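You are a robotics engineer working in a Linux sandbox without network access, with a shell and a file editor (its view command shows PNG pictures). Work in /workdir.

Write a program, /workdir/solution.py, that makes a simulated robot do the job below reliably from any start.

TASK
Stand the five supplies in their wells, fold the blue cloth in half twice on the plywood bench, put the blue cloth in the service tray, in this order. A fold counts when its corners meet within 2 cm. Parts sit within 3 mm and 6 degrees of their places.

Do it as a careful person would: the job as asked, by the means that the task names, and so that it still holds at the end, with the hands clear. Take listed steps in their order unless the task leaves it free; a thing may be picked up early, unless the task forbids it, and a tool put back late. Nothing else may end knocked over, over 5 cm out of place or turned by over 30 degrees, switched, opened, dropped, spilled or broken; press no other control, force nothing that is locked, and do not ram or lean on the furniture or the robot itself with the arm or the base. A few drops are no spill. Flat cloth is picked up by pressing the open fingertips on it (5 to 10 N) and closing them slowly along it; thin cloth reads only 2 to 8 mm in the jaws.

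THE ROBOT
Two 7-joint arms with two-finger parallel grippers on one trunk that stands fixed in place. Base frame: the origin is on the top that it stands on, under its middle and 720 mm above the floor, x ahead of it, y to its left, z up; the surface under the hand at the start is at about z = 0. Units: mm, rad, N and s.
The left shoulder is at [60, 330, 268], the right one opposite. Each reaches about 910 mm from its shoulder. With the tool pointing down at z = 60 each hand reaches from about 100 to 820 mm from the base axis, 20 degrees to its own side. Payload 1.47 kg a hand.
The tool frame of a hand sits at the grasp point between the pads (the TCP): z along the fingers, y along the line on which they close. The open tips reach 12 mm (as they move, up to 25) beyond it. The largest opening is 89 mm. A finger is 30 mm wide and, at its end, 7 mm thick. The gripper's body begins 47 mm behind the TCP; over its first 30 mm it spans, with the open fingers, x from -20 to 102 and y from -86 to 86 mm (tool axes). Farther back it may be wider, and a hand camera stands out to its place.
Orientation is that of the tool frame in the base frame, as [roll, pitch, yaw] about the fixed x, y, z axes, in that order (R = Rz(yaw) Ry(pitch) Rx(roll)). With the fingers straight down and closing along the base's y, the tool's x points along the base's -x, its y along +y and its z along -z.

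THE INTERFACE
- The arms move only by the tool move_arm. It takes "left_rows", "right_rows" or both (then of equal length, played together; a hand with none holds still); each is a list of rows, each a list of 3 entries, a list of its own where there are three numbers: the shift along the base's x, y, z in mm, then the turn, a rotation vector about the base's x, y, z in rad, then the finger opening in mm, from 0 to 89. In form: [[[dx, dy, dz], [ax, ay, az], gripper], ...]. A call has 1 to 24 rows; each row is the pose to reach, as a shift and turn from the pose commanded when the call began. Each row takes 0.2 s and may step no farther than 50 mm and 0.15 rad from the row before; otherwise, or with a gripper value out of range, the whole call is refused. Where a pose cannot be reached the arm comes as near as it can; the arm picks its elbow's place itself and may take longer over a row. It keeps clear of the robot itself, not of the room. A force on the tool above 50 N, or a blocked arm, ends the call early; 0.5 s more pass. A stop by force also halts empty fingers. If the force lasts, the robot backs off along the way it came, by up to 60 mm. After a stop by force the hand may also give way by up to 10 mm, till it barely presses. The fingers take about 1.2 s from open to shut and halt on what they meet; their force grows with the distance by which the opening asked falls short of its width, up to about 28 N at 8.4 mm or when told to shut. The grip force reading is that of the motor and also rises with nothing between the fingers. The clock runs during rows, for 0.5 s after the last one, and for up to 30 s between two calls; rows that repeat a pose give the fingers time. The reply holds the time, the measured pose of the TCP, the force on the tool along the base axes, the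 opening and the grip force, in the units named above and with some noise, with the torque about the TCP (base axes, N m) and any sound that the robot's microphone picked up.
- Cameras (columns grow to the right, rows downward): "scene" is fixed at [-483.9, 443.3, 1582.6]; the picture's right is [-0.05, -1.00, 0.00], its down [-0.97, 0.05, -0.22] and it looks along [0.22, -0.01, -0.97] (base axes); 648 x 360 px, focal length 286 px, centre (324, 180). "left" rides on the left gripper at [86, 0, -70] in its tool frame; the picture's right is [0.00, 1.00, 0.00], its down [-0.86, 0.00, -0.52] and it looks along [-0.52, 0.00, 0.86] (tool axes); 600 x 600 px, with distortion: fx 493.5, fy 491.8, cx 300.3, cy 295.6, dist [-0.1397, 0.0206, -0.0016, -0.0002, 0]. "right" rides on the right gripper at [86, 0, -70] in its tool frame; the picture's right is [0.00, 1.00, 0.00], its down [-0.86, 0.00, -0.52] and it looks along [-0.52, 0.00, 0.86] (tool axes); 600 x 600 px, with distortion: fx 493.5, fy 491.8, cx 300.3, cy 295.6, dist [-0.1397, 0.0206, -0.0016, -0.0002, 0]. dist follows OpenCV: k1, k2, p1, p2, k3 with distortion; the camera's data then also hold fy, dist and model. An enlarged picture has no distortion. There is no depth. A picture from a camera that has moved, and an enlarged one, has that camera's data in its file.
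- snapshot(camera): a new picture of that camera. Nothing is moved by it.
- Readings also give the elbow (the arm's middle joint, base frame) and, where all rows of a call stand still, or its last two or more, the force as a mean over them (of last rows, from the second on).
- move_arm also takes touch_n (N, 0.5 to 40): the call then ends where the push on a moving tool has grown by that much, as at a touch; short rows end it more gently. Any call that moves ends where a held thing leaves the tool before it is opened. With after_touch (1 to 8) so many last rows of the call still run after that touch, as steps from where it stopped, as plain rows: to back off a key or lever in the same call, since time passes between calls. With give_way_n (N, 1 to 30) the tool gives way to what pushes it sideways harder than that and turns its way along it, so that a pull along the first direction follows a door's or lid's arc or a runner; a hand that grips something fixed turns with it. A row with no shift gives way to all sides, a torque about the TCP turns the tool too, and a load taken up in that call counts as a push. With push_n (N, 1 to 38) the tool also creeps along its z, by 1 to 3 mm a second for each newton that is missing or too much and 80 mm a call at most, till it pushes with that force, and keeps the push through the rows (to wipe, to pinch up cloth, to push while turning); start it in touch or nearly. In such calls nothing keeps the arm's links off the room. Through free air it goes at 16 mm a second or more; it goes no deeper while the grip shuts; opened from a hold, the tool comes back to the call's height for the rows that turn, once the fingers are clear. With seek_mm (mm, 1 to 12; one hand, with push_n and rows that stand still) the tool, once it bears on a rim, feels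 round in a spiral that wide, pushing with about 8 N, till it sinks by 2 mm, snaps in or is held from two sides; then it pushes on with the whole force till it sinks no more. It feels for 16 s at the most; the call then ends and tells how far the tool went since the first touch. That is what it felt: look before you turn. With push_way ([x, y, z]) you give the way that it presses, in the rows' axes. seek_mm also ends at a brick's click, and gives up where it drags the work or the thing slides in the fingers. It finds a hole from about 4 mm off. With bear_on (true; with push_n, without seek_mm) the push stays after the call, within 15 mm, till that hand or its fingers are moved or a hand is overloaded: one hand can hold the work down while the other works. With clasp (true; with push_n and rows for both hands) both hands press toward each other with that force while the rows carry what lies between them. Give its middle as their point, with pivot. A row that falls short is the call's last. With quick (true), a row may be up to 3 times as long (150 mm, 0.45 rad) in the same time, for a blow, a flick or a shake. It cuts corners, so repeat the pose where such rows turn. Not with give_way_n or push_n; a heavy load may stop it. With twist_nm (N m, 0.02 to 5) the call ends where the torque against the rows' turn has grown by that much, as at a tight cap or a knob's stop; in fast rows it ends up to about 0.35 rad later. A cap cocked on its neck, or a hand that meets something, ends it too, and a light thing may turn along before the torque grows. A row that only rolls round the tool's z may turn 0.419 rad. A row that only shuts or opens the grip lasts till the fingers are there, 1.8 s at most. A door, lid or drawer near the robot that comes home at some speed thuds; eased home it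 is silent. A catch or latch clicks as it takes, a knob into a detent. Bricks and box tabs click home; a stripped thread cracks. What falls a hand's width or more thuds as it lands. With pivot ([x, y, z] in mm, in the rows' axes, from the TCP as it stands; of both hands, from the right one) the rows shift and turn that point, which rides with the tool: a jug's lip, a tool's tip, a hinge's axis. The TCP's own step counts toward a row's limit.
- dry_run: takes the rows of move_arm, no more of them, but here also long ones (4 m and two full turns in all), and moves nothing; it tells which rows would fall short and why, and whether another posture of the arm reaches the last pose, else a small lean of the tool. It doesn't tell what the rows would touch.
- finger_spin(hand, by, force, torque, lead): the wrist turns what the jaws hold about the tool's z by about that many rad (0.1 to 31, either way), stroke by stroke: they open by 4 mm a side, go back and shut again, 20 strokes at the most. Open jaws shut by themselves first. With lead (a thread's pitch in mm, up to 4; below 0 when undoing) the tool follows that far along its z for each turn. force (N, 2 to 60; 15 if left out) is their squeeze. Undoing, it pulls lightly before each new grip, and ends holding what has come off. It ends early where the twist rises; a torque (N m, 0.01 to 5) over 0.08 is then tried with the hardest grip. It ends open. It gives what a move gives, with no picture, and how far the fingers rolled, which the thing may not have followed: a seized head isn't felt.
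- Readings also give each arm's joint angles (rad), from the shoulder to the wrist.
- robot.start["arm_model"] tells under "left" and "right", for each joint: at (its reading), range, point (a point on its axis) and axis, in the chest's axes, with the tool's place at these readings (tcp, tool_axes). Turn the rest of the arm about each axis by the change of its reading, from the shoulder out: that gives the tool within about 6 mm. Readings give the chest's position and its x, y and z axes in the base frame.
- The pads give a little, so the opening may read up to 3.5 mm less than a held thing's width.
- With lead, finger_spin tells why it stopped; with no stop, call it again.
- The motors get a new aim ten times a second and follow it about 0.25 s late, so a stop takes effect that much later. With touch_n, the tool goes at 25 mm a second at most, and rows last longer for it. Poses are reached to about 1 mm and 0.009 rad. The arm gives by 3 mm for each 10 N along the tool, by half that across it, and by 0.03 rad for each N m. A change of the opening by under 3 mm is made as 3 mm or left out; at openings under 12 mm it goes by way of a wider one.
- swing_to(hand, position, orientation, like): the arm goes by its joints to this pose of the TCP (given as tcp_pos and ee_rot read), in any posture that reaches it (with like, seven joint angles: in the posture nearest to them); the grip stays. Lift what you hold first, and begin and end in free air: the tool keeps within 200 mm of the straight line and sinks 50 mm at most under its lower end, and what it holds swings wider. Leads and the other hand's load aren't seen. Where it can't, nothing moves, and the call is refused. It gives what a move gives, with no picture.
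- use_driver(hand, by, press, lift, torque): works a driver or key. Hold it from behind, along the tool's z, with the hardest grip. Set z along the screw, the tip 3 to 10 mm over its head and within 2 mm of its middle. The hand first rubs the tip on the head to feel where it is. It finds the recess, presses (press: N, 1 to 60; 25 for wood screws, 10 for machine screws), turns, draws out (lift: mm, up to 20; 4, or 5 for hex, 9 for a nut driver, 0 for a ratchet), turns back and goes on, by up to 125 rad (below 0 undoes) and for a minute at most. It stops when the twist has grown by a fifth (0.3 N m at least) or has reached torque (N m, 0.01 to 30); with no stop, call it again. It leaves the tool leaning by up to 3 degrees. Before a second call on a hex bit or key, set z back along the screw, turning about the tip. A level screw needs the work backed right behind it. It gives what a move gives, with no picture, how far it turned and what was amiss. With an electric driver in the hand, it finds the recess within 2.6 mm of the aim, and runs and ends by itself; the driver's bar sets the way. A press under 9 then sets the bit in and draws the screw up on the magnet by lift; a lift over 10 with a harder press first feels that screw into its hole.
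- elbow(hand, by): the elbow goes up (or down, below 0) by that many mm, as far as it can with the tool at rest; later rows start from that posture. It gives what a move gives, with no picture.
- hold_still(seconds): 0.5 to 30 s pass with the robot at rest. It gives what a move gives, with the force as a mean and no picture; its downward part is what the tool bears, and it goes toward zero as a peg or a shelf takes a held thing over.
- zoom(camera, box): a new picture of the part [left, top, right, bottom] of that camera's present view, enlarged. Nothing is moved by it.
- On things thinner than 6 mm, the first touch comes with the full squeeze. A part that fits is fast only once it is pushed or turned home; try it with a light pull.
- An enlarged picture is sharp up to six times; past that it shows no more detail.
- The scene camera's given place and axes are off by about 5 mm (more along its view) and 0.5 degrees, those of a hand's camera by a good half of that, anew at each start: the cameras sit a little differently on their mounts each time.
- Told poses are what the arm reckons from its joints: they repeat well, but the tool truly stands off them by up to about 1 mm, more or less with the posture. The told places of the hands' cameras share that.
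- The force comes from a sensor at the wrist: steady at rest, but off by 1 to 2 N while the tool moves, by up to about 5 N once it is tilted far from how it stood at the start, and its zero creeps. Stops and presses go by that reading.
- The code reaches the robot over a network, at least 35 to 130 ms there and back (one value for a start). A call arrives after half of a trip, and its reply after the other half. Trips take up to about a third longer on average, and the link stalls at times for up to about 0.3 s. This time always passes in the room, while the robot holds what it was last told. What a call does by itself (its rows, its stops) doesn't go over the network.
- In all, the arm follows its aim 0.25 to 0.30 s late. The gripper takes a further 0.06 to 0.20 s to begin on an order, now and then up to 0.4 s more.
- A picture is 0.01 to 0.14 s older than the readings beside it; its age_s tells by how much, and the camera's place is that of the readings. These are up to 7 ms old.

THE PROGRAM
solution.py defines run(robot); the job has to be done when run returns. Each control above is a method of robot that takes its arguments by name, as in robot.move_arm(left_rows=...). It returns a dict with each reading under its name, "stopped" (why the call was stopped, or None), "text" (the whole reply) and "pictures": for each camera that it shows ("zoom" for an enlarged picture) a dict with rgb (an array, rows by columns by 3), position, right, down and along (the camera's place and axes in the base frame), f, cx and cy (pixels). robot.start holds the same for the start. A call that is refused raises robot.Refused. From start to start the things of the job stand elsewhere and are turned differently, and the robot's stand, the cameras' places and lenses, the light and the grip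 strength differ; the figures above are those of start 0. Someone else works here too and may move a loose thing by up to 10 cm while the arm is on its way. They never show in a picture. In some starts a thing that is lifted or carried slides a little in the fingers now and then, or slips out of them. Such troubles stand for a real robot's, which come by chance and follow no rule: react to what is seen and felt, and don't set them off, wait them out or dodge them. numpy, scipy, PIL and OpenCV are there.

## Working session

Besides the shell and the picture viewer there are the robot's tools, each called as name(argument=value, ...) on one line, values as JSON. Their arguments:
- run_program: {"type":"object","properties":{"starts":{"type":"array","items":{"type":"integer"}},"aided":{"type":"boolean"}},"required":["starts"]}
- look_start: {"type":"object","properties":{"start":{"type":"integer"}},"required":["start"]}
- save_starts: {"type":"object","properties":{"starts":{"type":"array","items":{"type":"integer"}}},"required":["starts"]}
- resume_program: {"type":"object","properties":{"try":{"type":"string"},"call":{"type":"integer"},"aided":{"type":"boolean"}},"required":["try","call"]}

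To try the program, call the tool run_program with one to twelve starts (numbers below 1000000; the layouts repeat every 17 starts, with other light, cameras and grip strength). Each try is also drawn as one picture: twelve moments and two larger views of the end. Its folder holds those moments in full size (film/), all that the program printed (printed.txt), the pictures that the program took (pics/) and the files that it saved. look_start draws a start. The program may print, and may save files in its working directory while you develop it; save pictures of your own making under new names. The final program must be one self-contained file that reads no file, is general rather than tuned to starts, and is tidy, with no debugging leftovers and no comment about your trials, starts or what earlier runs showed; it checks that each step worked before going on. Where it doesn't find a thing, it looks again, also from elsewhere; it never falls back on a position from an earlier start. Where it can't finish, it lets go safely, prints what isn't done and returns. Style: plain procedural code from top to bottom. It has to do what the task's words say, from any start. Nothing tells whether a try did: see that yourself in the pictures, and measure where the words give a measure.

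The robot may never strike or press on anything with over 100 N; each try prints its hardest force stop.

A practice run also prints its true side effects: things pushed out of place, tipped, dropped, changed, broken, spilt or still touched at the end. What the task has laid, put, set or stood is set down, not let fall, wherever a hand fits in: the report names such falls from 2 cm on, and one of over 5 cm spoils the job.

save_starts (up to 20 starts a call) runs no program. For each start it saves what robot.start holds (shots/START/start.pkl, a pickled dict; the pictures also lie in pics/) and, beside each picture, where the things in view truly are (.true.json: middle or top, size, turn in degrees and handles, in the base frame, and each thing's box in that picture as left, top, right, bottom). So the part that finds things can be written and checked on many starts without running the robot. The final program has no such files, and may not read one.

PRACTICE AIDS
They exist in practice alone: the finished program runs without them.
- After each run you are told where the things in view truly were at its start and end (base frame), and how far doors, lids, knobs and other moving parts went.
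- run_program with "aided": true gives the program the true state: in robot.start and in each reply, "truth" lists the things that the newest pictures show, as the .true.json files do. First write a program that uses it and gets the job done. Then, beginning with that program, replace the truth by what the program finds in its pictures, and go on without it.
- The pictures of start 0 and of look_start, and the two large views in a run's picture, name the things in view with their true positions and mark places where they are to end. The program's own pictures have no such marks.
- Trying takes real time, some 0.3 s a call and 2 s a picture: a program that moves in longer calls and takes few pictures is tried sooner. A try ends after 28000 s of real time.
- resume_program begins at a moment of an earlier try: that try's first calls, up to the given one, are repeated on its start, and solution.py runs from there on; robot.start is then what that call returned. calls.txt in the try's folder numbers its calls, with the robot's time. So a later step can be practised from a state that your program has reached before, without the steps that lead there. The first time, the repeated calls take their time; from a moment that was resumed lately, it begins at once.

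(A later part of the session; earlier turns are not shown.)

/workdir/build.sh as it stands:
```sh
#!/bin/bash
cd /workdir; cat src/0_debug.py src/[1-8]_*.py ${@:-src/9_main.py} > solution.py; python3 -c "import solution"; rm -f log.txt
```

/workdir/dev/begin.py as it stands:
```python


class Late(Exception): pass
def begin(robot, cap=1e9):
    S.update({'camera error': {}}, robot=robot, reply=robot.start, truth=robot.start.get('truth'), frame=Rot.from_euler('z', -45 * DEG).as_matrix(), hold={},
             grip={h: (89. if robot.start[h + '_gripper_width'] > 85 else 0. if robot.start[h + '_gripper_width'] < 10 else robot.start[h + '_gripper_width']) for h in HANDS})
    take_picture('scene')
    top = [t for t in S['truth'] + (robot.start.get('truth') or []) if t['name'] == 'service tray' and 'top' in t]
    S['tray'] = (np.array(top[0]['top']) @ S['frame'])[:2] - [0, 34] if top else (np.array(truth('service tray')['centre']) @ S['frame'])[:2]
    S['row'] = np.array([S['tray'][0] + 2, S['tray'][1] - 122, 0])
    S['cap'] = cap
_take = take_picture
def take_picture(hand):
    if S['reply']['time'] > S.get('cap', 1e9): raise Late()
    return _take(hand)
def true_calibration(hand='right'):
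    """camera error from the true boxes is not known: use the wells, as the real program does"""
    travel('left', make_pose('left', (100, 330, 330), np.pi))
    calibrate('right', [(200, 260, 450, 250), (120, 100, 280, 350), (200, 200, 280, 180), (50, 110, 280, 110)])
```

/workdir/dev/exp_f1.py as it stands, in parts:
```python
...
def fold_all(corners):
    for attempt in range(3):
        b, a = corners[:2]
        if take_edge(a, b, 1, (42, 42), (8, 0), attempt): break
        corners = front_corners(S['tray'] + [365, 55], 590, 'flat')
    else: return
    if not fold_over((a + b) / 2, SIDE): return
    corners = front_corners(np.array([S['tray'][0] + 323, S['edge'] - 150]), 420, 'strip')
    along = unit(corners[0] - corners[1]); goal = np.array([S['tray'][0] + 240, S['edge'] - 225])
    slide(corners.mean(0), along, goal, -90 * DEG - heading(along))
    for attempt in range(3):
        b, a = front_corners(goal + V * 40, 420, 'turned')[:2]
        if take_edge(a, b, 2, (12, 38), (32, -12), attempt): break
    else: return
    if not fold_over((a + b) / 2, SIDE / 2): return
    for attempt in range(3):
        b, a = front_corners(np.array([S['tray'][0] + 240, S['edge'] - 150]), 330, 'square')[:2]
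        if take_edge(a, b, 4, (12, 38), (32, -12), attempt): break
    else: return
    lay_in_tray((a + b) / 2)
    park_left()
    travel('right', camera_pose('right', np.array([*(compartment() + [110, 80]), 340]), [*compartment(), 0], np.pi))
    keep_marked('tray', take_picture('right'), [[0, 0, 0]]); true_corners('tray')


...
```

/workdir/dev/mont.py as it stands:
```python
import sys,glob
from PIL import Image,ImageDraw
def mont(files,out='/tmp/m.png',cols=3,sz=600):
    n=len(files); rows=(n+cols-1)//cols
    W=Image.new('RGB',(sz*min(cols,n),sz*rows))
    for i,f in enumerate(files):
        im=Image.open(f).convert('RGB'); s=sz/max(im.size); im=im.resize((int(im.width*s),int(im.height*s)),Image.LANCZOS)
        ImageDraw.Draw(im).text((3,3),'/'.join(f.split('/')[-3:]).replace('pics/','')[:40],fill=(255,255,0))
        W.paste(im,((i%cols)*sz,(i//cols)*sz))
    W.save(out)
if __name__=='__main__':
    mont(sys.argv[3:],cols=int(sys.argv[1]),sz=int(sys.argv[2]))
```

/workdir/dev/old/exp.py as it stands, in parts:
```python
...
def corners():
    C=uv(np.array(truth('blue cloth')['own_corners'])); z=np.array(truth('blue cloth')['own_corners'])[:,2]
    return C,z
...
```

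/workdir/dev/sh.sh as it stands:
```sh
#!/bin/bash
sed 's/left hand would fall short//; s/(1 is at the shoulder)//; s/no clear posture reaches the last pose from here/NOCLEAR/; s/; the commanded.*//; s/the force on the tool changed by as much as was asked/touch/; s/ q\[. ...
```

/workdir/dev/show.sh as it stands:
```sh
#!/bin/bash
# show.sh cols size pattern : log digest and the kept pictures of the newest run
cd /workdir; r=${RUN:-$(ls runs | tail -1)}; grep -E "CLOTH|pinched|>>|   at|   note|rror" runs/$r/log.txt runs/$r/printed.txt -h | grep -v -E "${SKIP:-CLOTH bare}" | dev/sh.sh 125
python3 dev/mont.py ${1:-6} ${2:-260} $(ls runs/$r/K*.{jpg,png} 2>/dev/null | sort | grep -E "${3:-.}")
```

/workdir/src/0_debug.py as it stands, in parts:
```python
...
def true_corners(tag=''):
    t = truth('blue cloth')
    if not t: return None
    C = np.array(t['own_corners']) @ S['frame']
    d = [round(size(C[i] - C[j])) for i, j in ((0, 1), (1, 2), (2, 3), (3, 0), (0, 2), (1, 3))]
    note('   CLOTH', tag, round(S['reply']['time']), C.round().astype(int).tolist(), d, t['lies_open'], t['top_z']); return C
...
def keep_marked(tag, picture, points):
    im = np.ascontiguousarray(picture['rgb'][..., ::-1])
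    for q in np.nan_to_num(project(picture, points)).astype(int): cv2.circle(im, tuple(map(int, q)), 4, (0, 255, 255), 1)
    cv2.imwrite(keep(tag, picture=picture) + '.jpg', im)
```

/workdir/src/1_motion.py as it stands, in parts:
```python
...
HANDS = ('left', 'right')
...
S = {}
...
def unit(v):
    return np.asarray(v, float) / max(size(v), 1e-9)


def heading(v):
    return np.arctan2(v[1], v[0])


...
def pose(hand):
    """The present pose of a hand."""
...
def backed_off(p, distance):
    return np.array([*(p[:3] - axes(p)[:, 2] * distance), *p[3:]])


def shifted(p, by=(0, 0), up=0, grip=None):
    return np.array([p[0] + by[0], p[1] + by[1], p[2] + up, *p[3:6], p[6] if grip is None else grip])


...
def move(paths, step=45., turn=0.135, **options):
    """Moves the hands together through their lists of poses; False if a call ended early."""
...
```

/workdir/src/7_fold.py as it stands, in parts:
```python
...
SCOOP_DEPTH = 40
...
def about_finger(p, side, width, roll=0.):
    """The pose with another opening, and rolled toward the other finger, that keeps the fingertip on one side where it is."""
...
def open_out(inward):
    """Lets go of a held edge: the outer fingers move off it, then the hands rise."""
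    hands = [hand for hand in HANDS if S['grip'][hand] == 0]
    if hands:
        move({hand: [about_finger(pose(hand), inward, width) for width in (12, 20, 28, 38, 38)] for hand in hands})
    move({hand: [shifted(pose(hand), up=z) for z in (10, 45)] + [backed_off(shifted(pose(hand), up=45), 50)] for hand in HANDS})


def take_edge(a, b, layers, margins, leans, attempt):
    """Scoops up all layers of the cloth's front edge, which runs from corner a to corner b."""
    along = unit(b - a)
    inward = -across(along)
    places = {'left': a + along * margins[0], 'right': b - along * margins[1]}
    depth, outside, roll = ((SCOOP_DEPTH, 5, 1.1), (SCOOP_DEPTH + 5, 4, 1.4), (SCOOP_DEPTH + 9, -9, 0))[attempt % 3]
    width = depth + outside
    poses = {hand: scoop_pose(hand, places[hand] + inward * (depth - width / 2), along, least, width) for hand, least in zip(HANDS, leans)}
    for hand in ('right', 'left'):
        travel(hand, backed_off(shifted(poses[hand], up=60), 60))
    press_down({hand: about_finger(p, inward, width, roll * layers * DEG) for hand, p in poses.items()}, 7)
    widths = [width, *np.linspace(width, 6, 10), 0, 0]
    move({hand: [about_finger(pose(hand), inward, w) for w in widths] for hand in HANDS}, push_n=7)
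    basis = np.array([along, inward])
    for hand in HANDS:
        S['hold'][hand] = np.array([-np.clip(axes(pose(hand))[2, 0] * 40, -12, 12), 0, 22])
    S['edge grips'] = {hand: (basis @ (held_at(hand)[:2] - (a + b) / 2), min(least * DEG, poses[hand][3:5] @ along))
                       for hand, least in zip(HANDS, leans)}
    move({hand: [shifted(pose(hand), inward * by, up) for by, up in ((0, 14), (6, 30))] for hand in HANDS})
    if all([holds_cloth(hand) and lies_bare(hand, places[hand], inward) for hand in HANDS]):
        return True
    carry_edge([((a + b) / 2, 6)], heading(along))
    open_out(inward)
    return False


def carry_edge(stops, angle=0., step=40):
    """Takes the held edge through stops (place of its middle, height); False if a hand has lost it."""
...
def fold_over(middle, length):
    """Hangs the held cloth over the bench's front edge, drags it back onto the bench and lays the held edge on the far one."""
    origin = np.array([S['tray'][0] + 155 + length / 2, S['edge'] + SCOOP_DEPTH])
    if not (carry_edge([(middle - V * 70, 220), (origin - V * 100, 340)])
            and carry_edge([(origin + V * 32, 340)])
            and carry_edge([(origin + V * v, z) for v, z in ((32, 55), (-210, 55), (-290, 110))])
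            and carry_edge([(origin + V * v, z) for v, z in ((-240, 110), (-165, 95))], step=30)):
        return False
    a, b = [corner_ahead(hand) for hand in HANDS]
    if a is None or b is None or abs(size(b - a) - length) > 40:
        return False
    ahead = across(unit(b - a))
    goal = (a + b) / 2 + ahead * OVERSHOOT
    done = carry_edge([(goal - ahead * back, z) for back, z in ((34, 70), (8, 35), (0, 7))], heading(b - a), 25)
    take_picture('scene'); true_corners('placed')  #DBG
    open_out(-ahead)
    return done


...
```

```bash
cd /workdir; for r in $(ls runs | grep -E "^0(39|4[0-9]|5[0-8])"); do echo "== $r"; grep -h -E "CLOTH|pinched" runs/$r/log.txt | sed 's/np.float64//g' | tail -5 | cut -c1-150; done; ls dev/old
```

```text
== 039_start0
== 040_start0
   CLOTH dragged 160 [[850, 27, 103], [894, 224, 10], [697, 364, 18], [923, 192, 39]] [223, 243, 285, 191, 380, 52] 0.4 110.0
   CLOTH over 162 [[849, 217, 112], [894, 224, 10], [697, 364, 18], [925, 191, 39]] [112, 243, 287, 108, 232, 54] 0.34 119.0
   CLOTH placed 165 [[867, 199, 95], [894, 224, 10], [697, 364, 18], [926, 190, 39]] [93, 243, 289, 82, 249, 55] 0.35 102.0
   CLOTH opened 168 [[845, 235, 4], [894, 224, 10], [697, 364, 18], [926, 190, 39]] [51, 243, 288, 99, 197, 54] 0.36 39.0
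   CLOTH strip 176 [[845, 235, 4], [894, 224, 10], [697, 364, 18], [926, 190, 39]] [51, 243, 288, 99, 197, 54] 0.36 39.0
== 041_start0
   CLOTH dragged 152 [[834, 25, 107], [525, 23, 107], [523, 240, 2], [856, 220, 1]] [310, 242, 334, 223, 392, 400] 0.73 110.0
   CLOTH over 156 [[836, 216, 117], [524, 211, 119], [523, 240, 2], [856, 220, 1]] [312, 121, 334, 118, 334, 353] 0.41 120.0
   CLOTH placed 158 [[855, 223, 14], [534, 233, 16], [525, 245, 1], [858, 227, 3]] [321, 21, 334, 12, 331, 324] 0.41 29.0
   CLOTH opened 163 [[853, 221, 6], [525, 224, 18], [521, 241, 1], [859, 226, 2]] [328, 24, 338, 8, 333, 334] 0.41 23.0
   CLOTH strip 171 [[852, 221, 10], [525, 229, 12], [523, 241, 1], [858, 226, 3]] [327, 16, 336, 10, 330, 333] 0.4 22.0
== 042_start0
   CLOTH up 185 [[750, 288, 9], [579, 274, 176], [573, 100, 24], [759, 288, 2]] [239, 231, 266, 12, 259, 251] 0.28 194.0
   CLOTH dragged 193 [[549, 134, 1], [549, 370, 36], [754, 296, 3], [557, 110, 1]] [238, 220, 270, 25, 261, 262] 0.44 65.0
   CLOTH over 196 [[549, 134, 1], [541, 228, 70], [745, 255, 1], [557, 110, 1]] [117, 217, 237, 25, 230, 138] 0.29 92.0
   CLOTH placed 199 [[557, 115, 1], [560, 116, 4], [740, 269, 1], [570, 91, 1]] [4, 236, 246, 27, 239, 27] 0.26 43.0
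   CLOTH square 212 [[554, 118, 1], [554, 123, 5], [740, 268, 1], [564, 95, 1]] [6, 236, 247, 26, 239, 30] 0.27 37.0
== 043_start0
   CLOTH start 169 [[858, 296, 12], [543, 298, 9], [529, 304, 2], [864, 298, 2]] [315, 17, 335, 12, 330, 321] 0.51 16.0
   pinched {'left': 4.2, 'right': 1.1}
   CLOTH pinched 191 [[849, 283, 23], [552, 281, 37], [544, 288, 39], [844, 295, 2]] [297, 10, 301, 25, 305, 294] 0.45 39.0
   CLOTH lifted 192 [[841, 284, 68], [560, 281, 82], [553, 288, 84], [839, 302, 2]] [281, 10, 298, 69, 288, 291] 0.41 84.0
   CLOTH released 204 [[847, 294, 19], [540, 286, 23], [545, 293, 33], [837, 304, 2]] [308, 13, 294, 22, 302, 299] 0.45 33.0
== 044_start0
   CLOTH start 169 [[858, 296, 12], [543, 298, 9], [529, 304, 2], [864, 298, 2]] [315, 17, 335, 12, 330, 321] 0.51 16.0
   pinched {'left': 4.2, 'right': 2.3}
   CLOTH pinched 191 [[856, 293, 25], [558, 288, 36], [548, 299, 31], [844, 315, 2]] [299, 16, 297, 34, 308, 289] 0.43 36.0
   CLOTH lifted 192 [[850, 293, 71], [564, 288, 80], [554, 299, 76], [832, 323, 2]] [287, 16, 289, 77, 296, 282] 0.4 80.0
   CLOTH released 200 [[853, 300, 19], [550, 287, 31], [543, 293, 31], [835, 322, 1]] [303, 9, 295, 33, 310, 289] 0.45 31.0
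== 045_start0
   CLOTH start 169 [[858, 296, 12], [543, 298, 9], [529, 304, 2], [864, 298, 2]] [315, 17, 335, 12, 330, 321] 0.51 16.0
   pinched {'left': 2.7, 'right': 3.0}
   CLOTH pinched 185 [[833, 297, 12], [546, 269, 37], [530, 269, 18], [842, 292, 4]] [290, 25, 314, 13, 305, 299] 0.46 37.0
   CLOTH lifted 187 [[824, 297, 57], [554, 269, 83], [537, 270, 63], [833, 291, 49]] [273, 26, 297, 13, 288, 282] 0.42 83.0
   CLOTH released 192 [[861, 301, 9], [546, 301, 18], [528, 300, 6], [860, 307, 1]] [315, 22, 332, 10, 333, 314] 0.5 18.0
== 046_start0
   CLOTH square 193 [[553, 288, 24], [545, 301, 10], [531, 305, 1], [773, 342, 1]] [20, 17, 245, 227, 36, 232] 0.36 30.0
   pinched {'right': 2.3}
   CLOTH lifted 206 [[634, 297, 12], [624, 310, 10], [610, 315, 1], [765, 310, 36]] [16, 17, 159, 134, 31, 143] 0.27 78.0
   CLOTH in 213 [[479, 281, 30], [489, 296, 22], [486, 303, 21], [327, 255, 11]] [19, 9, 166, 155, 25, 167] 0.3 41.0
   CLOTH tray 219 [[479, 282, 30], [489, 296, 22], [486, 303, 21], [322, 255, 8]] [19, 8, 171, 161, 24, 172] 0.31 41.0
== 047_start0
   pinched {'right': 1.5}
   CLOTH top 184 [[709, 275, 110], [544, 300, 9], [530, 305, 1], [863, 296, 3]] [195, 18, 334, 189, 212, 319] 0.45 113.0
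   CLOTH placed 187 [[570, 260, 39], [542, 301, 8], [528, 305, 1], [770, 344, 1]] [58, 16, 245, 220, 72, 232] 0.36 39.0
   CLOTH square 194 [[544, 279, 14], [543, 301, 10], [528, 305, 1], [770, 344, 1]] [22, 18, 245, 236, 33, 231] 0.36 29.0
   CLOTH square 194 [[544, 279, 14], [543, 301, 10], [528, 305, 1], [770, 344, 1]] [22, 18, 245, 236, 33, 231] 0.36 29.0
== 048_start0
   CLOTH start 170 [[858, 296, 12], [543, 298, 9], [529, 304, 2], [864, 298, 2]] [315, 17, 335, 12, 330, 321] 0.51 16.0
   pinched {'right': 1.9}
   CLOTH top 190 [[689, 291, 101], [543, 298, 9], [529, 304, 2], [859, 296, 11]] [172, 17, 330, 193, 188, 316] 0.41 132.0
   CLOTH placed 193 [[537, 269, 15], [543, 300, 10], [528, 305, 2], [745, 337, 1]] [32, 18, 219, 219, 39, 206] 0.34 37.0
   CLOTH square 200 [[535, 268, 9], [543, 300, 10], [528, 305, 2], [744, 338, 1]] [33, 18, 218, 220, 38, 205] 0.35 35.0
== 049_start0
   CLOTH start 170 [[858, 296, 12], [543, 298, 9], [529, 304, 2], [864, 298, 2]] [315, 17, 335, 12, 330, 321] 0.51 16.0
   CLOTH after 195 [[853, 296, 20], [543, 298, 9], [529, 304, 2], [862, 299, 2]] [310, 17, 333, 21, 324, 319] 0.51 20.0
   CLOTH after 211 [[857, 290, 18], [542, 299, 9], [528, 305, 2], [863, 290, 2]] [315, 17, 335, 17, 330, 321] 0.49 18.0
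== 050_start0
   CLOTH start 170 [[858, 296, 12], [543, 298, 9], [529, 304, 2], [864, 298, 2]] [315, 17, 335, 12, 330, 321] 0.51 16.0
   pinched {'right': 8.4}
   CLOTH top 186 [[662, 293, 143], [547, 299, 9], [532, 305, 1], [730, 257, 90]] [177, 18, 222, 93, 193, 205] 0.3 146.0
   CLOTH placed 189 [[533, 293, 18], [547, 302, 9], [532, 305, 1], [584, 298, 35]] [19, 17, 63, 54, 21, 46] 0.26 45.0
   CLOTH square 196 [[532, 296, 9], [547, 303, 5], [532, 305, 1], [542, 303, 17]] [17, 16, 19, 15, 13, 13] 0.26 47.0
== 051_start0
   CLOTH up 198 [[575, 88, 19], [526, 65, 343], [522, 57, 325], [545, 70, 21]] [328, 20, 305, 35, 312, 323] 0.06 350.0
   CLOTH dragged 202 [[561, 134, 5], [528, 383, 69], [520, 375, 51], [552, 108, 1]] [259, 21, 274, 28, 249, 284] 0.44 72.0
   CLOTH over 204 [[562, 134, 5], [527, 213, 94], [519, 205, 77], [552, 108, 1]] [124, 20, 128, 28, 110, 142] 0.29 99.0
   CLOTH placed 207 [[555, 132, 1], [559, 141, 17], [550, 133, 2], [546, 106, 1]] [19, 19, 27, 28, 5, 40] 0.26 25.0
   CLOTH square 222 [[558, 128, 1], [558, 131, 13], [559, 115, 5], [548, 103, 1]] [12, 18, 17, 27, 14, 32] 0.27 27.0
== 052_start0
   CLOTH dragged 202 [[489, 317, 9], [540, 72, 126], [521, 52, 117], [492, 318, 1]] [276, 29, 292, 9, 288, 280] 0.4 126.0
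   CLOTH  202 [[489, 317, 9], [540, 72, 126], [521, 52, 117], [492, 318, 1]] [276, 29, 292, 9, 288, 280] 0.4 126.0
   CLOTH over 205 [[489, 317, 9], [541, 214, 115], [519, 194, 113], [492, 318, 1]] [156, 30, 170, 9, 164, 162] 0.29 115.0
   CLOTH placed 208 [[491, 323, 5], [508, 290, 25], [489, 272, 27], [494, 324, 1]] [42, 26, 59, 5, 56, 44] 0.26 27.0
   CLOTH square 221 [[491, 326, 7], [500, 306, 10], [486, 284, 35], [494, 327, 1]] [22, 37, 55, 6, 51, 23] 0.27 35.0
== 053_start0
   CLOTH dragged 198 [[564, 229, 15], [527, -13, 129], [515, -24, 118], [564, 235, 3]] [271, 19, 287, 13, 278, 281] 0.37 131.0
   CLOTH  198 [[564, 229, 15], [527, -13, 129], [515, -24, 119], [564, 235, 3]] [271, 19, 288, 13, 278, 281] 0.37 131.0
   CLOTH over 201 [[564, 229, 15], [528, 120, 109], [515, 109, 104], [564, 235, 3]] [148, 18, 169, 13, 158, 160] 0.28 112.0
   CLOTH placed 203 [[556, 228, 6], [568, 197, 20], [555, 185, 18], [554, 231, 3]] [36, 18, 49, 5, 45, 41] 0.24 31.0
   CLOTH square 219 [[549, 257, 5], [554, 223, 25], [547, 209, 27], [547, 260, 2]] [39, 17, 57, 5, 53, 44] 0.25 31.0
== 054_start0
   CLOTH up 220 [[694, 20, 5], [604, 337, 14], [631, 393, -28], [540, 237, 1]] [330, 75, 183, 267, 380, 119] 0.37 18.0
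   CLOTH dragged 224 [[694, 20, 5], [604, 337, 14], [631, 393, -28], [540, 237, 1]] [330, 75, 183, 267, 380, 119] 0.37 18.0
   CLOTH over 226 [[694, 20, 5], [604, 337, 14], [631, 393, -28], [540, 237, 1]] [330, 75, 183, 267, 380, 119] 0.37 18.0
   CLOTH placed 229 [[694, 20, 5], [604, 337, 14], [631, 393, -28], [540, 237, 1]] [330, 75, 183, 267, 380, 119] 0.37 18.0
   CLOTH square 242 [[695, 19, 5], [604, 337, 14], [631, 393, -28], [540, 237, 1]] [330, 75, 183, 268, 381, 119] 0.37 17.0
== 055_start0
   CLOTH up 157 [[862, 409, 338], [537, 402, 346], [541, 432, 49], [863, 421, 45]] [325, 299, 323, 293, 433, 444] 0.12 352.0
   CLOTH dragged 162 [[859, 67, 103], [538, 63, 113], [531, 282, 1], [863, 291, 1]] [321, 246, 332, 246, 405, 413] 0.7 121.0
   CLOTH over 165 [[860, 204, 82], [538, 200, 94], [530, 281, 1], [863, 291, 1]] [322, 124, 332, 119, 348, 350] 0.5 101.0
   CLOTH placed 167 [[862, 265, 2], [539, 250, 11], [531, 279, 3], [864, 297, 2]] [324, 31, 334, 32, 331, 329] 0.51 17.0
   CLOTH strip 181 [[859, 286, 3], [546, 263, 21], [530, 281, 1], [863, 298, 1]] [315, 31, 333, 12, 329, 320] 0.51 21.0
== 056_start0
   CLOTH pressed 200 [[863, 284, 4], [557, 293, 11], [537, 309, 1], [868, 295, 1]] [306, 28, 331, 12, 328, 311] 0.51 16.0
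   CLOTH pressed 207 [[865, 283, 3], [557, 293, 11], [537, 309, 1], [868, 294, 1]] [309, 28, 332, 12, 330, 311] 0.51 18.0
   CLOTH spread 209 [[868, 286, 3], [556, 297, 10], [535, 312, 1], [870, 296, 1]] [313, 27, 335, 10, 334, 314] 0.5 15.0
   CLOTH up 210 [[868, 287, 3], [556, 297, 11], [535, 312, 1], [870, 297, 1]] [313, 27, 335, 10, 334, 314] 0.5 15.0
   CLOTH strip 213 [[868, 287, 3], [556, 297, 11], [535, 312, 1], [870, 297, 1]] [313, 27, 335, 10, 334, 314] 0.5 15.0
== 057_start0
   CLOTH start 182 [[859, 286, 3], [546, 263, 21], [530, 281, 1], [863, 298, 1]] [315, 31, 333, 12, 329, 320] 0.51 21.0
   CLOTH turn 192 [[844, 125, 4], [598, 322, 20], [599, 346, 1], [854, 132, 1]] [315, 30, 333, 13, 329, 320] 0.51 20.0
   CLOTH turn 195 [[685, -8, 4], [655, 304, 21], [672, 321, 1], [697, -11, 1]] [314, 31, 333, 12, 329, 318] 0.5 21.0
   CLOTH turned 198 [[684, -8, 4], [655, 304, 21], [672, 321, 1], [697, -11, 1]] [314, 31, 333, 13, 330, 318] 0.51 21.0
== 058_start0
   CLOTH held 194 [[894, 318, 3], [561, 334, 1], [549, 11, 1], [851, 32, 65]] [333, 323, 309, 296, 462, 424] 0.9 78.0
   CLOTH released 199 [[894, 318, 3], [561, 334, 1], [547, 11, 1], [875, 5, 1]] [333, 323, 327, 314, 463, 455] 0.96 16.0
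   pinched {'right': 10.3}
   CLOTH held 215 [[887, 262, 59], [581, 342, 1], [546, 14, 1], [875, 2, 1]] [322, 329, 329, 266, 425, 449] 0.89 76.0
   CLOTH released 220 [[894, 308, 1], [572, 339, 1], [546, 14, 1], [875, 2, 1]] [324, 326, 329, 306, 456, 453] 0.94 15.0
6_cloth_hang.py
a_base1.py
b_fold1.py
cloth_v1.py
exp.py
exp_carry.py
lib1.py
lib2.py
```

```bash
cd /workdir; ls runs | tr '\n' ' '; echo; for r in $(ls runs | grep -E "^03[3-8]"); do echo "== $r $(head -c 300 runs/$r/printed.txt | tr '\n' ' ')"; grep -h -E "CLOTH|pinched" runs/$r/log.txt | sed 's/np.float64//g' | grep -A8 -E "CLOTH spread" | tail -7 | cut -c1-150; done 2>/dev/null | head -150
```

```text
002_start8 003_start8 004_start8 005_start1 005_start14 005_start2 005_start8 006_start14 006_start2 006_start8 007_start0 007_start1 007_start15 007_start2 007_start3 007_start8 008_start0 008_start1 008_start12 008_start15 008_start2 008_start3 008_start4 008_start8 009_start15 010_start15 011_start15 012_start15 013_start15 014_start15 015_start15 016_start15 017_start15 018_start15 019_start15 020_start15 021_start15 022_start15 023_start15 024_start15 025_start15 026_start15 027_start0 027_start1 027_start12 027_start15 027_start2 027_start3 027_start4 027_start5 027_start6 027_start7 027_start8 027_start9 028_start0 028_start1 028_start11 028_start2 028_start3 028_start4 028_start5 028_start7 028_start8 029_start12 029_start14 029_start15 029_start16 030_start0 030_start1 030_start2 030_start4 030_start5 030_start8 031_start1 032_start1 032_start11 032_start12 032_start14 032_start16 032_start2 032_start7 032_start8 033_start11 033_start12 033_start7 034_start11 034_start12 034_start7 035_start12 035_start7 036_start0 036_start1 036_start15 036_start2 036_start3 036_start4 036_start5 036_start6 036_start7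 036_start8 037_start0 037_start1 037_start15 037_start2 037_start3 037_start4 037_start5 037_start7 038_start0 038_start1 038_start15 038_start2 038_start3 038_start4 038_start5 038_start6 038_start7 038_start8 039_start0 040_start0 041_start0 042_start0 043_start0 044_start0 045_start0 046_start0 047_start0 048_start0 049_start0 050_start0 051_start0 052_start0 053_start0 054_start0 055_start0 056_start0 057_start0 058_start0 059_start0 060_start0 
== 033_start12 
== 033_start7 
== 034_start11 
== 034_start12 
== 034_start7 
== 035_start12 
== 036_start0 not flat 212 
   CLOTH trail 192 [[735, 181, 50], [568, 377, -74], [641, 400, -239], [598, 373, -81]] [286, 182, 166, 270, 374, 31] 0.14 61.0
   CLOTH trail 194 [[774, 150, 49], [595, 374, -37], [659, 396, -205], [622, 384, -42]] [299, 181, 168, 294, 372, 29] 0.17 61.0
   CLOTH trail 197 [[812, 117, 50], [622, 372, 0], [676, 397, -166], [648, 380, 0]] [321, 176, 169, 313, 379, 27] 0.22 61.0
   CLOTH trail 199 [[850, 85, 49], [648, 331, 1], [692, 401, -124], [673, 344, 3]] [322, 150, 141, 317, 393, 29] 0.26 60.0
   CLOTH trail 201 [[888, 52, 51], [672, 286, 1], [716, 396, -90], [697, 301, 4]] [322, 149, 135, 317, 410, 29] 0.3 62.0
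   CLOTH trail 203 [[928, 21, 49], [700, 243, 1], [722, 392, -46], [723, 260, 4]] [322, 158, 142, 317, 435, 29] 0.33 61.0
   CLOTH spread 212 [[931, 11, 4], [700, 243, 1], [721, 392, -46], [723, 260, 4]] [328, 157, 141, 324, 438, 29] 0.34 27.0
== 036_start1 not flat 246 
   CLOTH trail 212 [[681, 397, -31], [479, 395, -137], [668, 409, -51], [668, 146, 40]] [228, 209, 279, 261, 27, 360] 0.27 59.0
   CLOTH trail 214 [[713, 384, -1], [492, 383, -90], [707, 407, -15], [706, 114, 40]] [239, 229, 299, 273, 28, 368] 0.33 59.0
   CLOTH trail 217 [[747, 349, 4], [535, 408, -46], [740, 376, 3], [745, 81, 41]] [226, 213, 297, 270, 29, 398] 0.37 59.0
   CLOTH trail 219 [[769, 316, 4], [526, 366, 2], [759, 344, 3], [783, 49, 40]] [248, 234, 298, 270, 29, 410] 0.41 59.0
   CLOTH trail 221 [[785, 281, 4], [539, 310, 2], [774, 308, 3], [822, 17, 40]] [248, 235, 297, 269, 28, 409] 0.41 59.0
   pinched {'left': 0.0}
   CLOTH spread 246 [[785, 281, 4], [535, 306, 1], [774, 308, 3], [831, 8, 11]] [251, 239, 305, 278, 28, 420] 0.43 26.0
== 036_start15 not flat 221 
   CLOTH trail 202 [[687, 234, 54], [603, 426, -97], [669, 448, -253], [606, 414, -98]] [258, 171, 171, 249, 375, 13] 0.15 71.0
   CLOTH trail 204 [[724, 202, 54], [619, 429, -68], [692, 453, -225], [631, 421, -74]] [278, 174, 166, 270, 376, 16] 0.18 70.0
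   CLOTH trail 206 [[762, 170, 53], [655, 436, -32], [723, 450, -192], [665, 431, -39]] [299, 174, 164, 293, 374, 14] 0.23 70.0
   CLOTH trail 208 [[801, 138, 54], [675, 420, 3], [731, 451, -158], [685, 425, -2]] [313, 173, 165, 315, 385, 13] 0.28 71.0
   CLOTH trail 210 [[839, 106, 54], [698, 381, 3], [743, 462, -120], [708, 387, 1]] [313, 154, 147, 314, 407, 12] 0.32 71.0
   CLOTH trail 212 [[878, 74, 54], [723, 341, 2], [758, 458, -81], [733, 347, 1]] [313, 148, 140, 313, 424, 12] 0.35 70.0
   CLOTH spread 221 [[878, 66, 8], [723, 341, 2], [758, 455, -82], [733, 347, 1]] [315, 146, 139, 316, 417, 12] 0.36 28.0
== 036_start2 not flat 184 
   CLOTH trail 107 [[873, 37, 43], [721, 310, 1], [721, 395, -63], [670, 281, 3]] [316, 106, 142, 320, 404, 59] 0.25 61.0
   CLOTH trail 109 [[910, 5, 41], [742, 271, 1], [735, 404, 8], [693, 236, 3]] [317, 134, 174, 319, 437, 60] 0.26 60.0
   CLOTH spread 118 [[902, -2, 1], [742, 271, 1], [735, 404, 8], [694, 237, 3]] [316, 134, 173, 317, 439, 59] 0.28 44.0
   pinched {'right': 0.0}
   CLOTH spread 150 [[897, -5, 1], [742, 272, 1], [731, 407, 9], [692, 240, 4]] [318, 136, 172, 319, 445, 59] 0.28 42.0
   pinched {'right': 0.0}
   CLOTH spread 184 [[896, -6, 1], [742, 275, 1], [731, 409, 2], [692, 242, 4]] [321, 134, 172, 322, 447, 60] 0.28 41.0
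== 036_start3 not flat 223 
   CLOTH trail 202 [[738, 181, 44], [699, 366, -107], [699, 380, -250], [632, 358, -80]] [242, 144, 184, 241, 357, 72] 0.15 68.0
   CLOTH trail 204 [[775, 150, 44], [726, 373, -78], [720, 383, -220], [665, 363, -51]] [259, 143, 179, 258, 357, 68] 0.18 68.0
   CLOTH trail 206 [[814, 118, 45], [756, 377, -42], [741, 385, -184], [699, 379, -15]] [279, 143, 174, 291, 359, 63] 0.23 69.0
   CLOTH trail 208 [[852, 86, 43], [779, 378, -10], [753, 378, -150], [721, 351, 1]] [306, 142, 157, 299, 364, 65] 0.27 68.0
   CLOTH trail 210 [[890, 53, 44], [797, 347, 2], [766, 383, -115], [742, 308, 1]] [311, 126, 140, 298, 386, 67] 0.31 68.0
   CLOTH trail 212 [[929, 21, 44], [817, 310, 2], [777, 398, -74], [765, 269, 1]] [313, 123, 150, 300, 423, 66] 0.35 68.0
   CLOTH spread 223 [[914, -2, 2], [817, 310, 2], [777, 397, -75], [765, 269, 1]] [327, 122, 149, 309, 429, 66] 0.36 24.0
== 036_start4 not flat 227 
   CLOTH trail 209 [[731, 185, 41], [635, 379, -89], [718, 373, -250], [653, 363, -107]] [252, 181, 158, 244, 347, 30] 0.15 68.0
   CLOTH trail 211 [[768, 153, 41], [664, 378, -52], [740, 381, -217], [679, 372, -75]] [265, 182, 155, 264, 346, 28] 0.18 68.0
   CLOTH trail 213 [[806, 122, 41], [685, 381, -15], [757, 383, -185], [703, 373, -39]] [292, 184, 156, 284, 349, 31] 0.23 68.0
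   CLOTH trail 214 [[844, 89, 41], [709, 351, 4], [771, 392, -148], [727, 373, -1]] [297, 169, 155, 310, 365, 29] 0.27 69.0
   CLOTH trail 216 [[884, 58, 40], [728, 307, 3], [786, 390, -112], [744, 331, 1]] [296, 153, 135, 309, 378, 29] 0.3 68.0
   CLOTH trail 218 [[922, 24, 41], [753, 265, 3], [808, 382, -74], [767, 291, 1]] [297, 150, 125, 311, 393, 29] 0.32 68.0
   CLOTH spread 227 [[928, 16, 1], [753, 265, 3], [808, 387, -74], [767, 291, 1]] [305, 154, 129, 318, 398, 29] 0.34 28.0
== 036_start5 not flat 219 
   CLOTH trail 200 [[686, 180, 54], [583, 374, -93], [661, 359, -252], [507, 367, -60]] [264, 178, 246, 283, 355, 83] 0.17 69.0
   CLOTH trail 202 [[721, 148, 55], [599, 388, -48], [698, 360, -222], [530, 380, -9]] [288, 202, 272, 307, 349, 79] 0.2 70.0
   CLOTH trail 204 [[761, 117, 54], [621, 383, -13], [720, 375, -191], [552, 349, 1]] [308, 204, 257, 317, 358, 78] 0.26 69.0
   CLOTH trail 206 [[798, 84, 54], [634, 349, 1], [730, 380, -158], [572, 298, 1]] [316, 188, 239, 316, 371, 80] 0.31 69.0
   CLOTH trail 208 [[837, 52, 54], [658, 305, 1], [742, 397, -118], [600, 250, 1]] [314, 173, 237, 313, 397, 80] 0.35 70.0
   CLOTH trail 210 [[875, 20, 54], [683, 264, 1], [743, 411, -76], [628, 205, 1]] [316, 176, 248, 314, 433, 81] 0.38 69.0
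   CLOTH spread 219 [[878, 13, 2], [683, 264, 1], [744, 402, -81], [628, 205, 1]] [318, 171, 243, 315, 419, 81] 0.39 27.0
== 036_start6 not flat 214 
   CLOTH trail 194 [[734, 175, 54], [590, 372, -79], [672, 383, -245], [694, 372, -107]] [278, 186, 140, 257, 369, 108] 0.17 72.0
   CLOTH trail 196 [[772, 143, 54], [617, 377, -41], [694, 383, -211], [724, 371, -74]] [296, 187, 141, 266, 366, 112] 0.2 72.0
   CLOTH trail 198 [[810, 110, 54], [648, 374, -5], [718, 381, -176], [755, 373, -40]] [315, 185, 141, 285, 367, 112] 0.25 72.0
   CLOTH trail 200 [[849, 79, 54], [676, 339, 2], [735, 380, -136], [780, 378, -7]] [317, 155, 137, 313, 373, 111] 0.32 72.0
   CLOTH trail 202 [[887, 46, 54], [695, 293, 2], [745, 384, -102], [796, 344, 1]] [318, 146, 122, 316, 399, 113] 0.37 72.0
   CLOTH trail 204 [[925, 14, 55], [718, 250, 2], [752, 392, -60], [816, 307, 1]] [318, 159, 123, 317, 432, 114] 0.42 72.0
   CLOTH spread 214 [[920, 2, 8], [718, 250, 2], [752, 394, -60], [816, 307, 1]] [320, 161, 124, 322, 432, 114] 0.44 30.0
== 036_start7 not flat 190 
   CLOTH trail 172 [[685, 182, 50], [553, 373, -104], [682, 374, -234], [545, 404, -45]] [279, 183, 235, 279, 343, 67] 0.17 69.0
   CLOTH trail 174 [[723, 151, 50], [572, 381, -69], [703, 389, -206], [571, 390, -10]] [300, 190, 236, 290, 350, 60] 0.21 69.0
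   CLOTH trail 176 [[762, 118, 49], [605, 394, -24], [716, 397, -172], [597, 356, 11]] [326, 185, 222, 292, 358, 52] 0.25 69.0
   CLOTH trail 178 [[800, 86, 50], [629, 364, 1], [727, 404, -135], [622, 313, 12]] [331, 173, 203, 292, 376, 53] 0.29 69.0
   CLOTH trail 180 [[838, 54, 50], [652, 320, 1], [743, 397, -99], [648, 268, 12]] [328, 156, 195, 288, 385, 53] 0.32 69.0
   CLOTH trail 182 [[877, 21, 51], [674, 276, 1], [754, 407, -61], [673, 225, 12]] [330, 165, 212, 291, 420, 53] 0.35 70.0
   CLOTH spread 190 [[876, 9, 2], [673, 276, 1], [754, 404, -62], [674, 224, 12]] [335, 164, 210, 295, 418, 53] 0.37 29.0
== 036_start8 not flat 217 
   CLOTH trail 197 [[723, 173, 51], [673, 365, -82], [653, 405, -234], [614, 357, -80]] [239, 159, 166, 251, 374, 59] 0.13 69.0
   CLOTH trail 199 [[762, 141, 50], [701, 366, -53], [673, 412, -200], [630, 368, -48]] [255, 156, 164, 280, 379, 72] 0.16 69.0
   CLOTH trail 201 [[801, 108, 50], [735, 378, -18], [694, 411, -160], [666, 382, -11]] [286, 151, 154, 311, 384, 69] 0.19 69.0
   CLOTH trail 204 [[839, 76, 50], [757, 356, 2], [709, 407, -121], [688, 347, 1]] [296, 142, 138, 314, 395, 69] 0.23 69.0
   CLOTH trail 206 [[878, 45, 50], [779, 320, 1], [733, 399, -85], [712, 306, 1]] [296, 126, 128, 313, 406, 69] 0.25 69.0
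   CLOTH trail 208 [[916, 12, 50], [803, 281, 1], [741, 406, -41], [736, 262, 1]] [296, 145, 150, 312, 440, 70] 0.28 69.0
   CLOTH spread 217 [[931, 10, 2], [803, 281, 1], [740, 407, -40], [736, 262, 1]] [300, 146, 150, 319, 442, 70] 0.3 30.0
== 037_start0 flat 149 
   CLOTH hang 177 [[928, 225, 31], [892, 231, 10], [640, 402, 32], [668, 433, 23]] [42, 306, 42, 333, 338, 303] 0.12 187.0
   CLOTH strip 191 [[810, 25, 1], [806, 59, 1], [668, 345, 1], [685, 339, 1]] [34, 318, 19, 337, 350, 304] 0.5 27.0
   pinched {'left': 3.0, 'right': 11.0}
   pinched {'left': 3.0, 'right': 10.3}
   pinched {'left': 3.4, 'right': 10.3}
   CLOTH hang 267 [[816, 31, 1], [814, 50, 1], [667, 350, 1], [692, 337, 1]] [19, 334, 28, 330, 352, 311] 0.48 28.0
   CLOTH square 280 [[816, 31, 1], [814, 50, 1], [667, 350, 1], [692, 337, 1]] [19, 334, 28, 330, 352, 311] 0.48 28.0
== 037_start1 flat 215 
   CLOTH hang 240 [[631, 436, 21], [624, 409, 27], [878, 211, 18], [881, 212, 25]] [29, 322, 8, 336, 333, 324] 0.1 185.0
   CLOTH strip 254 [[650, 344, 1], [614, 297, 1], [786, 39, 5], [792, 40, 3]] [60, 310, 7, 336, 334, 313] 0.5 16.0
   pinched {'left': 2.8, 'right': 4.3}
   CLOTH hang 294 [[656, 89, 24], [642, 61, 27], [653, 57, 23], [653, 59, 29]] [32, 12, 6, 31, 32, 11] 0.07 201.0
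   CLOTH square 306 [[663, 170, 1], [629, 197, 16], [655, 165, 7], [658, 165, 5]] [45, 42, 3, 8, 11, 44] 0.25 21.0
   pinched {'right': 4.8}
   CLOTH hang 327 [[289, 101, 31], [309, 54, 58], [343, 63, 67], [339, 53, 64]] [57, 36, 11, 76, 75, 30] 0.11 213.0
== 037_start15 late 
   CLOTH trail 175 [[586, 91, 67], [557, 330, 8], [564, 465, -24], [575, 333, 1]] [247, 139, 134, 251, 385, 19] 0.29 78.0
   CLOTH trail 177 [[594, 45, 51], [564, 283, 7], [571, 424, 10], [581, 286, 1]] [243, 142, 139, 246, 382, 18] 0.3 63.0
   CLOTH trail 179 [[602, -3, 48], [567, 236, 7], [573, 378, 10], [585, 240, 1]] [245, 142, 139, 248, 383, 19] 0.3 63.0
   pinched {'left': 1.9}
   CLOTH wide 216 [[935, -54, 1], [846, 206, 3], [523, 159, 4], [829, 194, 1]] [274, 327, 308, 269, 464, 21] 0.4 29.0
   pinched {'right': 0.0}
   pinched {'right': 1.1}
== 037_start2 late 
   CLOTH trail 184 [[587, 30, 54], [580, 264, 8], [539, 403, -38], [583, 276, 1]] [239, 152, 140, 252, 388, 14] 0.29 77.0
   CLOTH trail 186 [[595, -18, 36], [588, 223, 8], [553, 380, 10], [590, 233, 1]] [242, 161, 152, 253, 401, 13] 0.3 65.0
   CLOTH trail 188 [[603, -66, 35], [591, 175, 8], [554, 332, 10], [593, 186, 1]] [243, 161, 151, 254, 401, 13] 0.3 67.0
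   pinched {'left': 2.8}
   CLOTH wide 228 [[922, -95, 1], [700, 134, 8], [531, 108, 1], [695, 141, 1]] [319, 171, 167, 327, 441, 11] 0.26 27.0
   pinched {'right': 4.8}
   pinched {'right': 3.7}
== 037_start3 late 
== 037_start4 late 
   CLOTH trail 181 [[614, 40, 66], [600, 288, 6], [624, 402, -53], [557, 311, 3]] [256, 130, 125, 284, 381, 48] 0.32 88.0
   CLOTH trail 183 [[624, -7, 51], [610, 243, 6], [639, 391, 3], [566, 267, 3]] [255, 151, 144, 284, 401, 49] 0.34 75.0
   CLOTH trail 185 [[631, -54, 49], [612, 197, 6], [641, 344, 3], [569, 218, 3]] [255, 150, 144, 283, 400, 48] 0.34 75.0
   pinched {'left': 2.3}
   CLOTH wide 227 [[979, -86, 8], [866, 161, 2], [587, 115, 8], [839, 144, 1]] [271, 283, 254, 270, 441, 32] 0.34 27.0
   pinched {'right': 0.0}
   pinched {'right': 1.3}
== 037_start5 flat 147 
   CLOTH hang 179 [[894, 221, 34], [865, 210, 19], [617, 426, 11], [633, 433, 13]] [35, 329, 17, 337, 346, 322] 0.14 181.0
   CLOTH strip 194 [[774, 28, 1], [750, 61, 3], [648, 346, 1], [655, 344, 3]] [40, 303, 8, 337, 342, 299] 0.49 24.0
   pinched {'left': 3.2, 'right': 2.5}
   pinched {'left': 3.2, 'right': 2.5}
   pinched {'left': 4.4, 'right': 10.1}
   CLOTH hang 261 [[793, 51, 1], [764, 71, 4], [645, 352, 1], [658, 344, 4]] [36, 305, 16, 323, 336, 293] 0.49 26.0
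   CLOTH square 274 [[793, 51, 1], [764, 71, 4], [645, 352, 1], [658, 344, 4]] [36, 305, 16, 323, 336, 293] 0.49 26.0
== 037_start7 late 
   pinched {'right': 2.0}
   CLOTH trail 193 [[674, 265, 1], [581, 35, 45], [692, 259, 1], [416, 416, -23]] [252, 253, 318, 300, 19, 420] 0.47 64.0
   CLOTH trail 195 [[676, 228, 1], [588, -12, 28], [696, 222, 1], [411, 375, 7]] [257, 259, 324, 304, 21, 426] 0.48 52.0
   CLOTH trail 198 [[687, 178, 1], [595, -60, 25], [706, 173, 1], [429, 332, 2]] [257, 260, 319, 300, 20, 426] 0.48 53.0
   pinched {'left': 2.0}
   CLOTH wide 229 [[807, 213, 1], [855, -104, 14], [770, 199, 5], [513, 140, 11]] [321, 314, 263, 303, 40, 420] 0.47 33.0
   pinched {'right': 2.0}
== 038_start0 variant True flat 129 
   CLOTH hang 165 [[899, 394, -84], [565, 405, -119], [554, 409, -111], [878, 392, -116]] [336, 14, 325, 38, 346, 314] 0.12 51.0
   CLOTH strip 180 [[808, 13, 4], [689, 328, 4], [673, 344, 1], [817, 42, 1]] [337, 22, 334, 30, 357, 314] 0.51 27.0
   pinched {'left': 1.9, 'right': 2.3}
   pinched {'left': 2.7, 'right': 3.4}
```

```bash
cd /workdir; cp src/7_fold.py dev/old/7_fold_v1.py; python3 - <<'E'
s=open('src/7_fold.py').read()
s=s.replace("""def take_edge(a, b, layers, margins, leans, attempt):""","""def smooth_out(inward):
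    \"\"\"Undoes a pinch: presses the held edge down and draws the outer fingers outward over it.\"\"\"
    move({hand: [shifted(pose(hand), 0.03 * k * U) for k in range(9)] for hand in HANDS}, push_n=P['release push'])
    move({hand: [about_finger(pose(hand), inward, width) for width in np.linspace(12, S['width'] + P['extra'], 8)] for hand in HANDS}, push_n=P['release push'])
    take_picture('scene'); true_corners('smoothed')  #DBG
    move({hand: [shifted(pose(hand), up=z) for z in (10, 45)] + [backed_off(shifted(pose(hand), up=45), 50)] for hand in HANDS})


def take_edge(a, b, layers, margins, leans, attempt):""")
s=s.replace("""    depth, outside, roll = ((SCOOP_DEPTH, 5, 1.1), (SCOOP_DEPTH + 5, 4, 1.4), (SCOOP_DEPTH + 9, -9, 0))[attempt % 3]
    width = depth + outside
""","""    depth, outside, roll = P['grips'][layers][attempt % 3]
    width = S['width'] = depth + outside
    S['on top'] = outside < 0
""")
s=s.replace("""    done = carry_edge([(goal - ahead * back, z) for back, z in ((34, 70), (8, 35), (0, 7))], heading(b - a), 25)
    take_picture('scene'); true_corners('placed')  #DBG
    open_out(-ahead)
""","""    if S['on top']:
        done = carry_edge([((a + b) / 2 - ahead * back, z) for back, z in P['landing']], heading(b - a), 12)
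    else:
        done = carry_edge([(goal - ahead * back, z) for back, z in ((34, 70), (8, 35), (0, 7))], heading(b - a), 25)
    take_picture('scene'); true_corners('placed')  #DBG
    for hand in HANDS: keep_marked('placed_' + hand, take_picture(hand), [[*a, 1], [*b, 1]])  #DBG
    (smooth_out if S['on top'] else open_out)(-ahead)
""")
open('src/7_fold.py','w').write(s)
s=open('dev/exp_f1.py').read()
s=s.replace("""    along = unit(corners[0] - corners[1]); goal""","""    if P.get('stop') == 1: return
    along = unit(corners[0] - corners[1]); goal""")
open('dev/exp_f1.py','w').write(s)
E
cat > /tmp/p.py <<'E'
P = {'grips': {1: [(49, -13, 0), (52, -14, 0), (45, -12, 0)], 2: [(40, 5, 1.1), (45, 4, 1.4), (31, 5, 1.4)], 4: [(40, 5, 1.1), (45, 4, 1.4), (31, 5, 1.4)]},
     'release push': 4, 'extra': 2, 'landing': ((30, 70), (0, 40), (-10, 20), (0, 5)), 'stop': 1}
E
./build.sh /tmp/p.py dev/begin.py dev/exp_f1.py
```

```text
(no output)
```

resume_program(try="038_start0", call=60, aided=true)

```text
start 0: the program ran to its end; ended at 183 s after 31 calls; force stops 0; side effects: none; picture: runs/061_start0/film.png
truly, at the start (base frame, mm): contact spray can middle [162.0, -55.0, 62.0], turned 104.0 degrees; flux bottle middle [249.0, 13.0, 47.0], turned -58.0 degrees; solder tube middle [131.0, 18.0, 47.0], turned -116.0 degrees; paste jar middle [175.0, 136.0, 36.0], turned -151.0 degrees; blue cloth middle [616.0, -557.0, 20.0], its own corners [[680.0, -662.0, 4.0], [686.0, -559.0, 2.0], [576.0, -476.0, 1.0], [577.0, -641.0, 5.0]], 24% lying open; plywood bench top [134.0, -219.0, 0.0], turned 135.0 degrees; service tray top [370.0, -153.0, 4.0], turned 135.0 degrees; service tray middle [346.0, -177.0, 15.0], turned 135.0 degrees;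 supplies mat middle [203.0, 25.0, 6.0], turned 136.0 degrees
truly, at the end (base frame, mm): contact spray can middle [162.0, -55.0, 62.0], turned 104.0 degrees; flux bottle middle [249.0, 13.0, 47.0], turned -58.0 degrees; solder tube middle [131.0, 18.0, 47.0], turned -116.0 degrees; blue cloth middle [641.0, -317.0, 3.0], its own corners [[811.0, -381.0, 3.0], [587.0, -156.0, 5.0], [580.0, -146.0, 1.0], [814.0, -380.0, 1.0]], 48% lying open; plywood bench top [134.0, -219.0, 0.0], turned 135.0 degrees; service tray top [370.0, -153.0, 4.0], turned 135.0 degrees; supplies mat middle [203.0, 25.0, 6.0], turned 136.0 degrees; service tray middle [346.0, -177.0, 15.0], turned 135.0 degrees
```

```bash
cd /workdir; dev/show.sh 4 380
```

```text
   CLOTH flat 131 [[890, 332, 3], [553, 334, 2], [564, 8, 1], [880, 7, 6]] [337, 326, 316, 325, 460, 462] 0.95 13.0
   note corners [[889.0, 336.0], [555.0, 332.0], [559.0, 6.0], [877.0, 7.0]]
   note bare left 0.0 1.9
   note bare right 0.0 1.9
   note ahead left [515. 294.] [514.5 296. ] 1.0 0.97
   CLOTH ahead 165 [[850, 204, 64], [542, 230, 85], [516, 291, 2], [846, 309, 1]] [309, 107, 331, 123, 351, 325] 0.5 113.0
   note ahead right [846. 306.] [846.6 306.1] 1.0 0.97
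   CLOTH ahead 165 [[851, 203, 64], [542, 229, 85], [516, 291, 2], [846, 309, 1]] [311, 107, 331, 123, 351, 326] 0.5 113.0
   CLOTH placed 169 [[839, 275, 12], [525, 279, 4], [513, 298, 1], [843, 305, 1]] [315, 23, 330, 33, 328, 319] 0.47 34.0
   CLOTH smoothed 174 [[844, 306, 3], [524, 303, 5], [514, 306, 1], [844, 308, 1]] [320, 11, 330, 3, 330, 320] 0.48 19.0
   CLOTH strip 183 [[843, 304, 3], [525, 305, 5], [513, 307, 1], [844, 307, 1]] [317, 13, 331, 4, 330, 319] 0.48 16.0
   note corners [[848.0, 305.0], [515.0, 304.0], [507.0, 152.0], [848.0, 137.0]]
```

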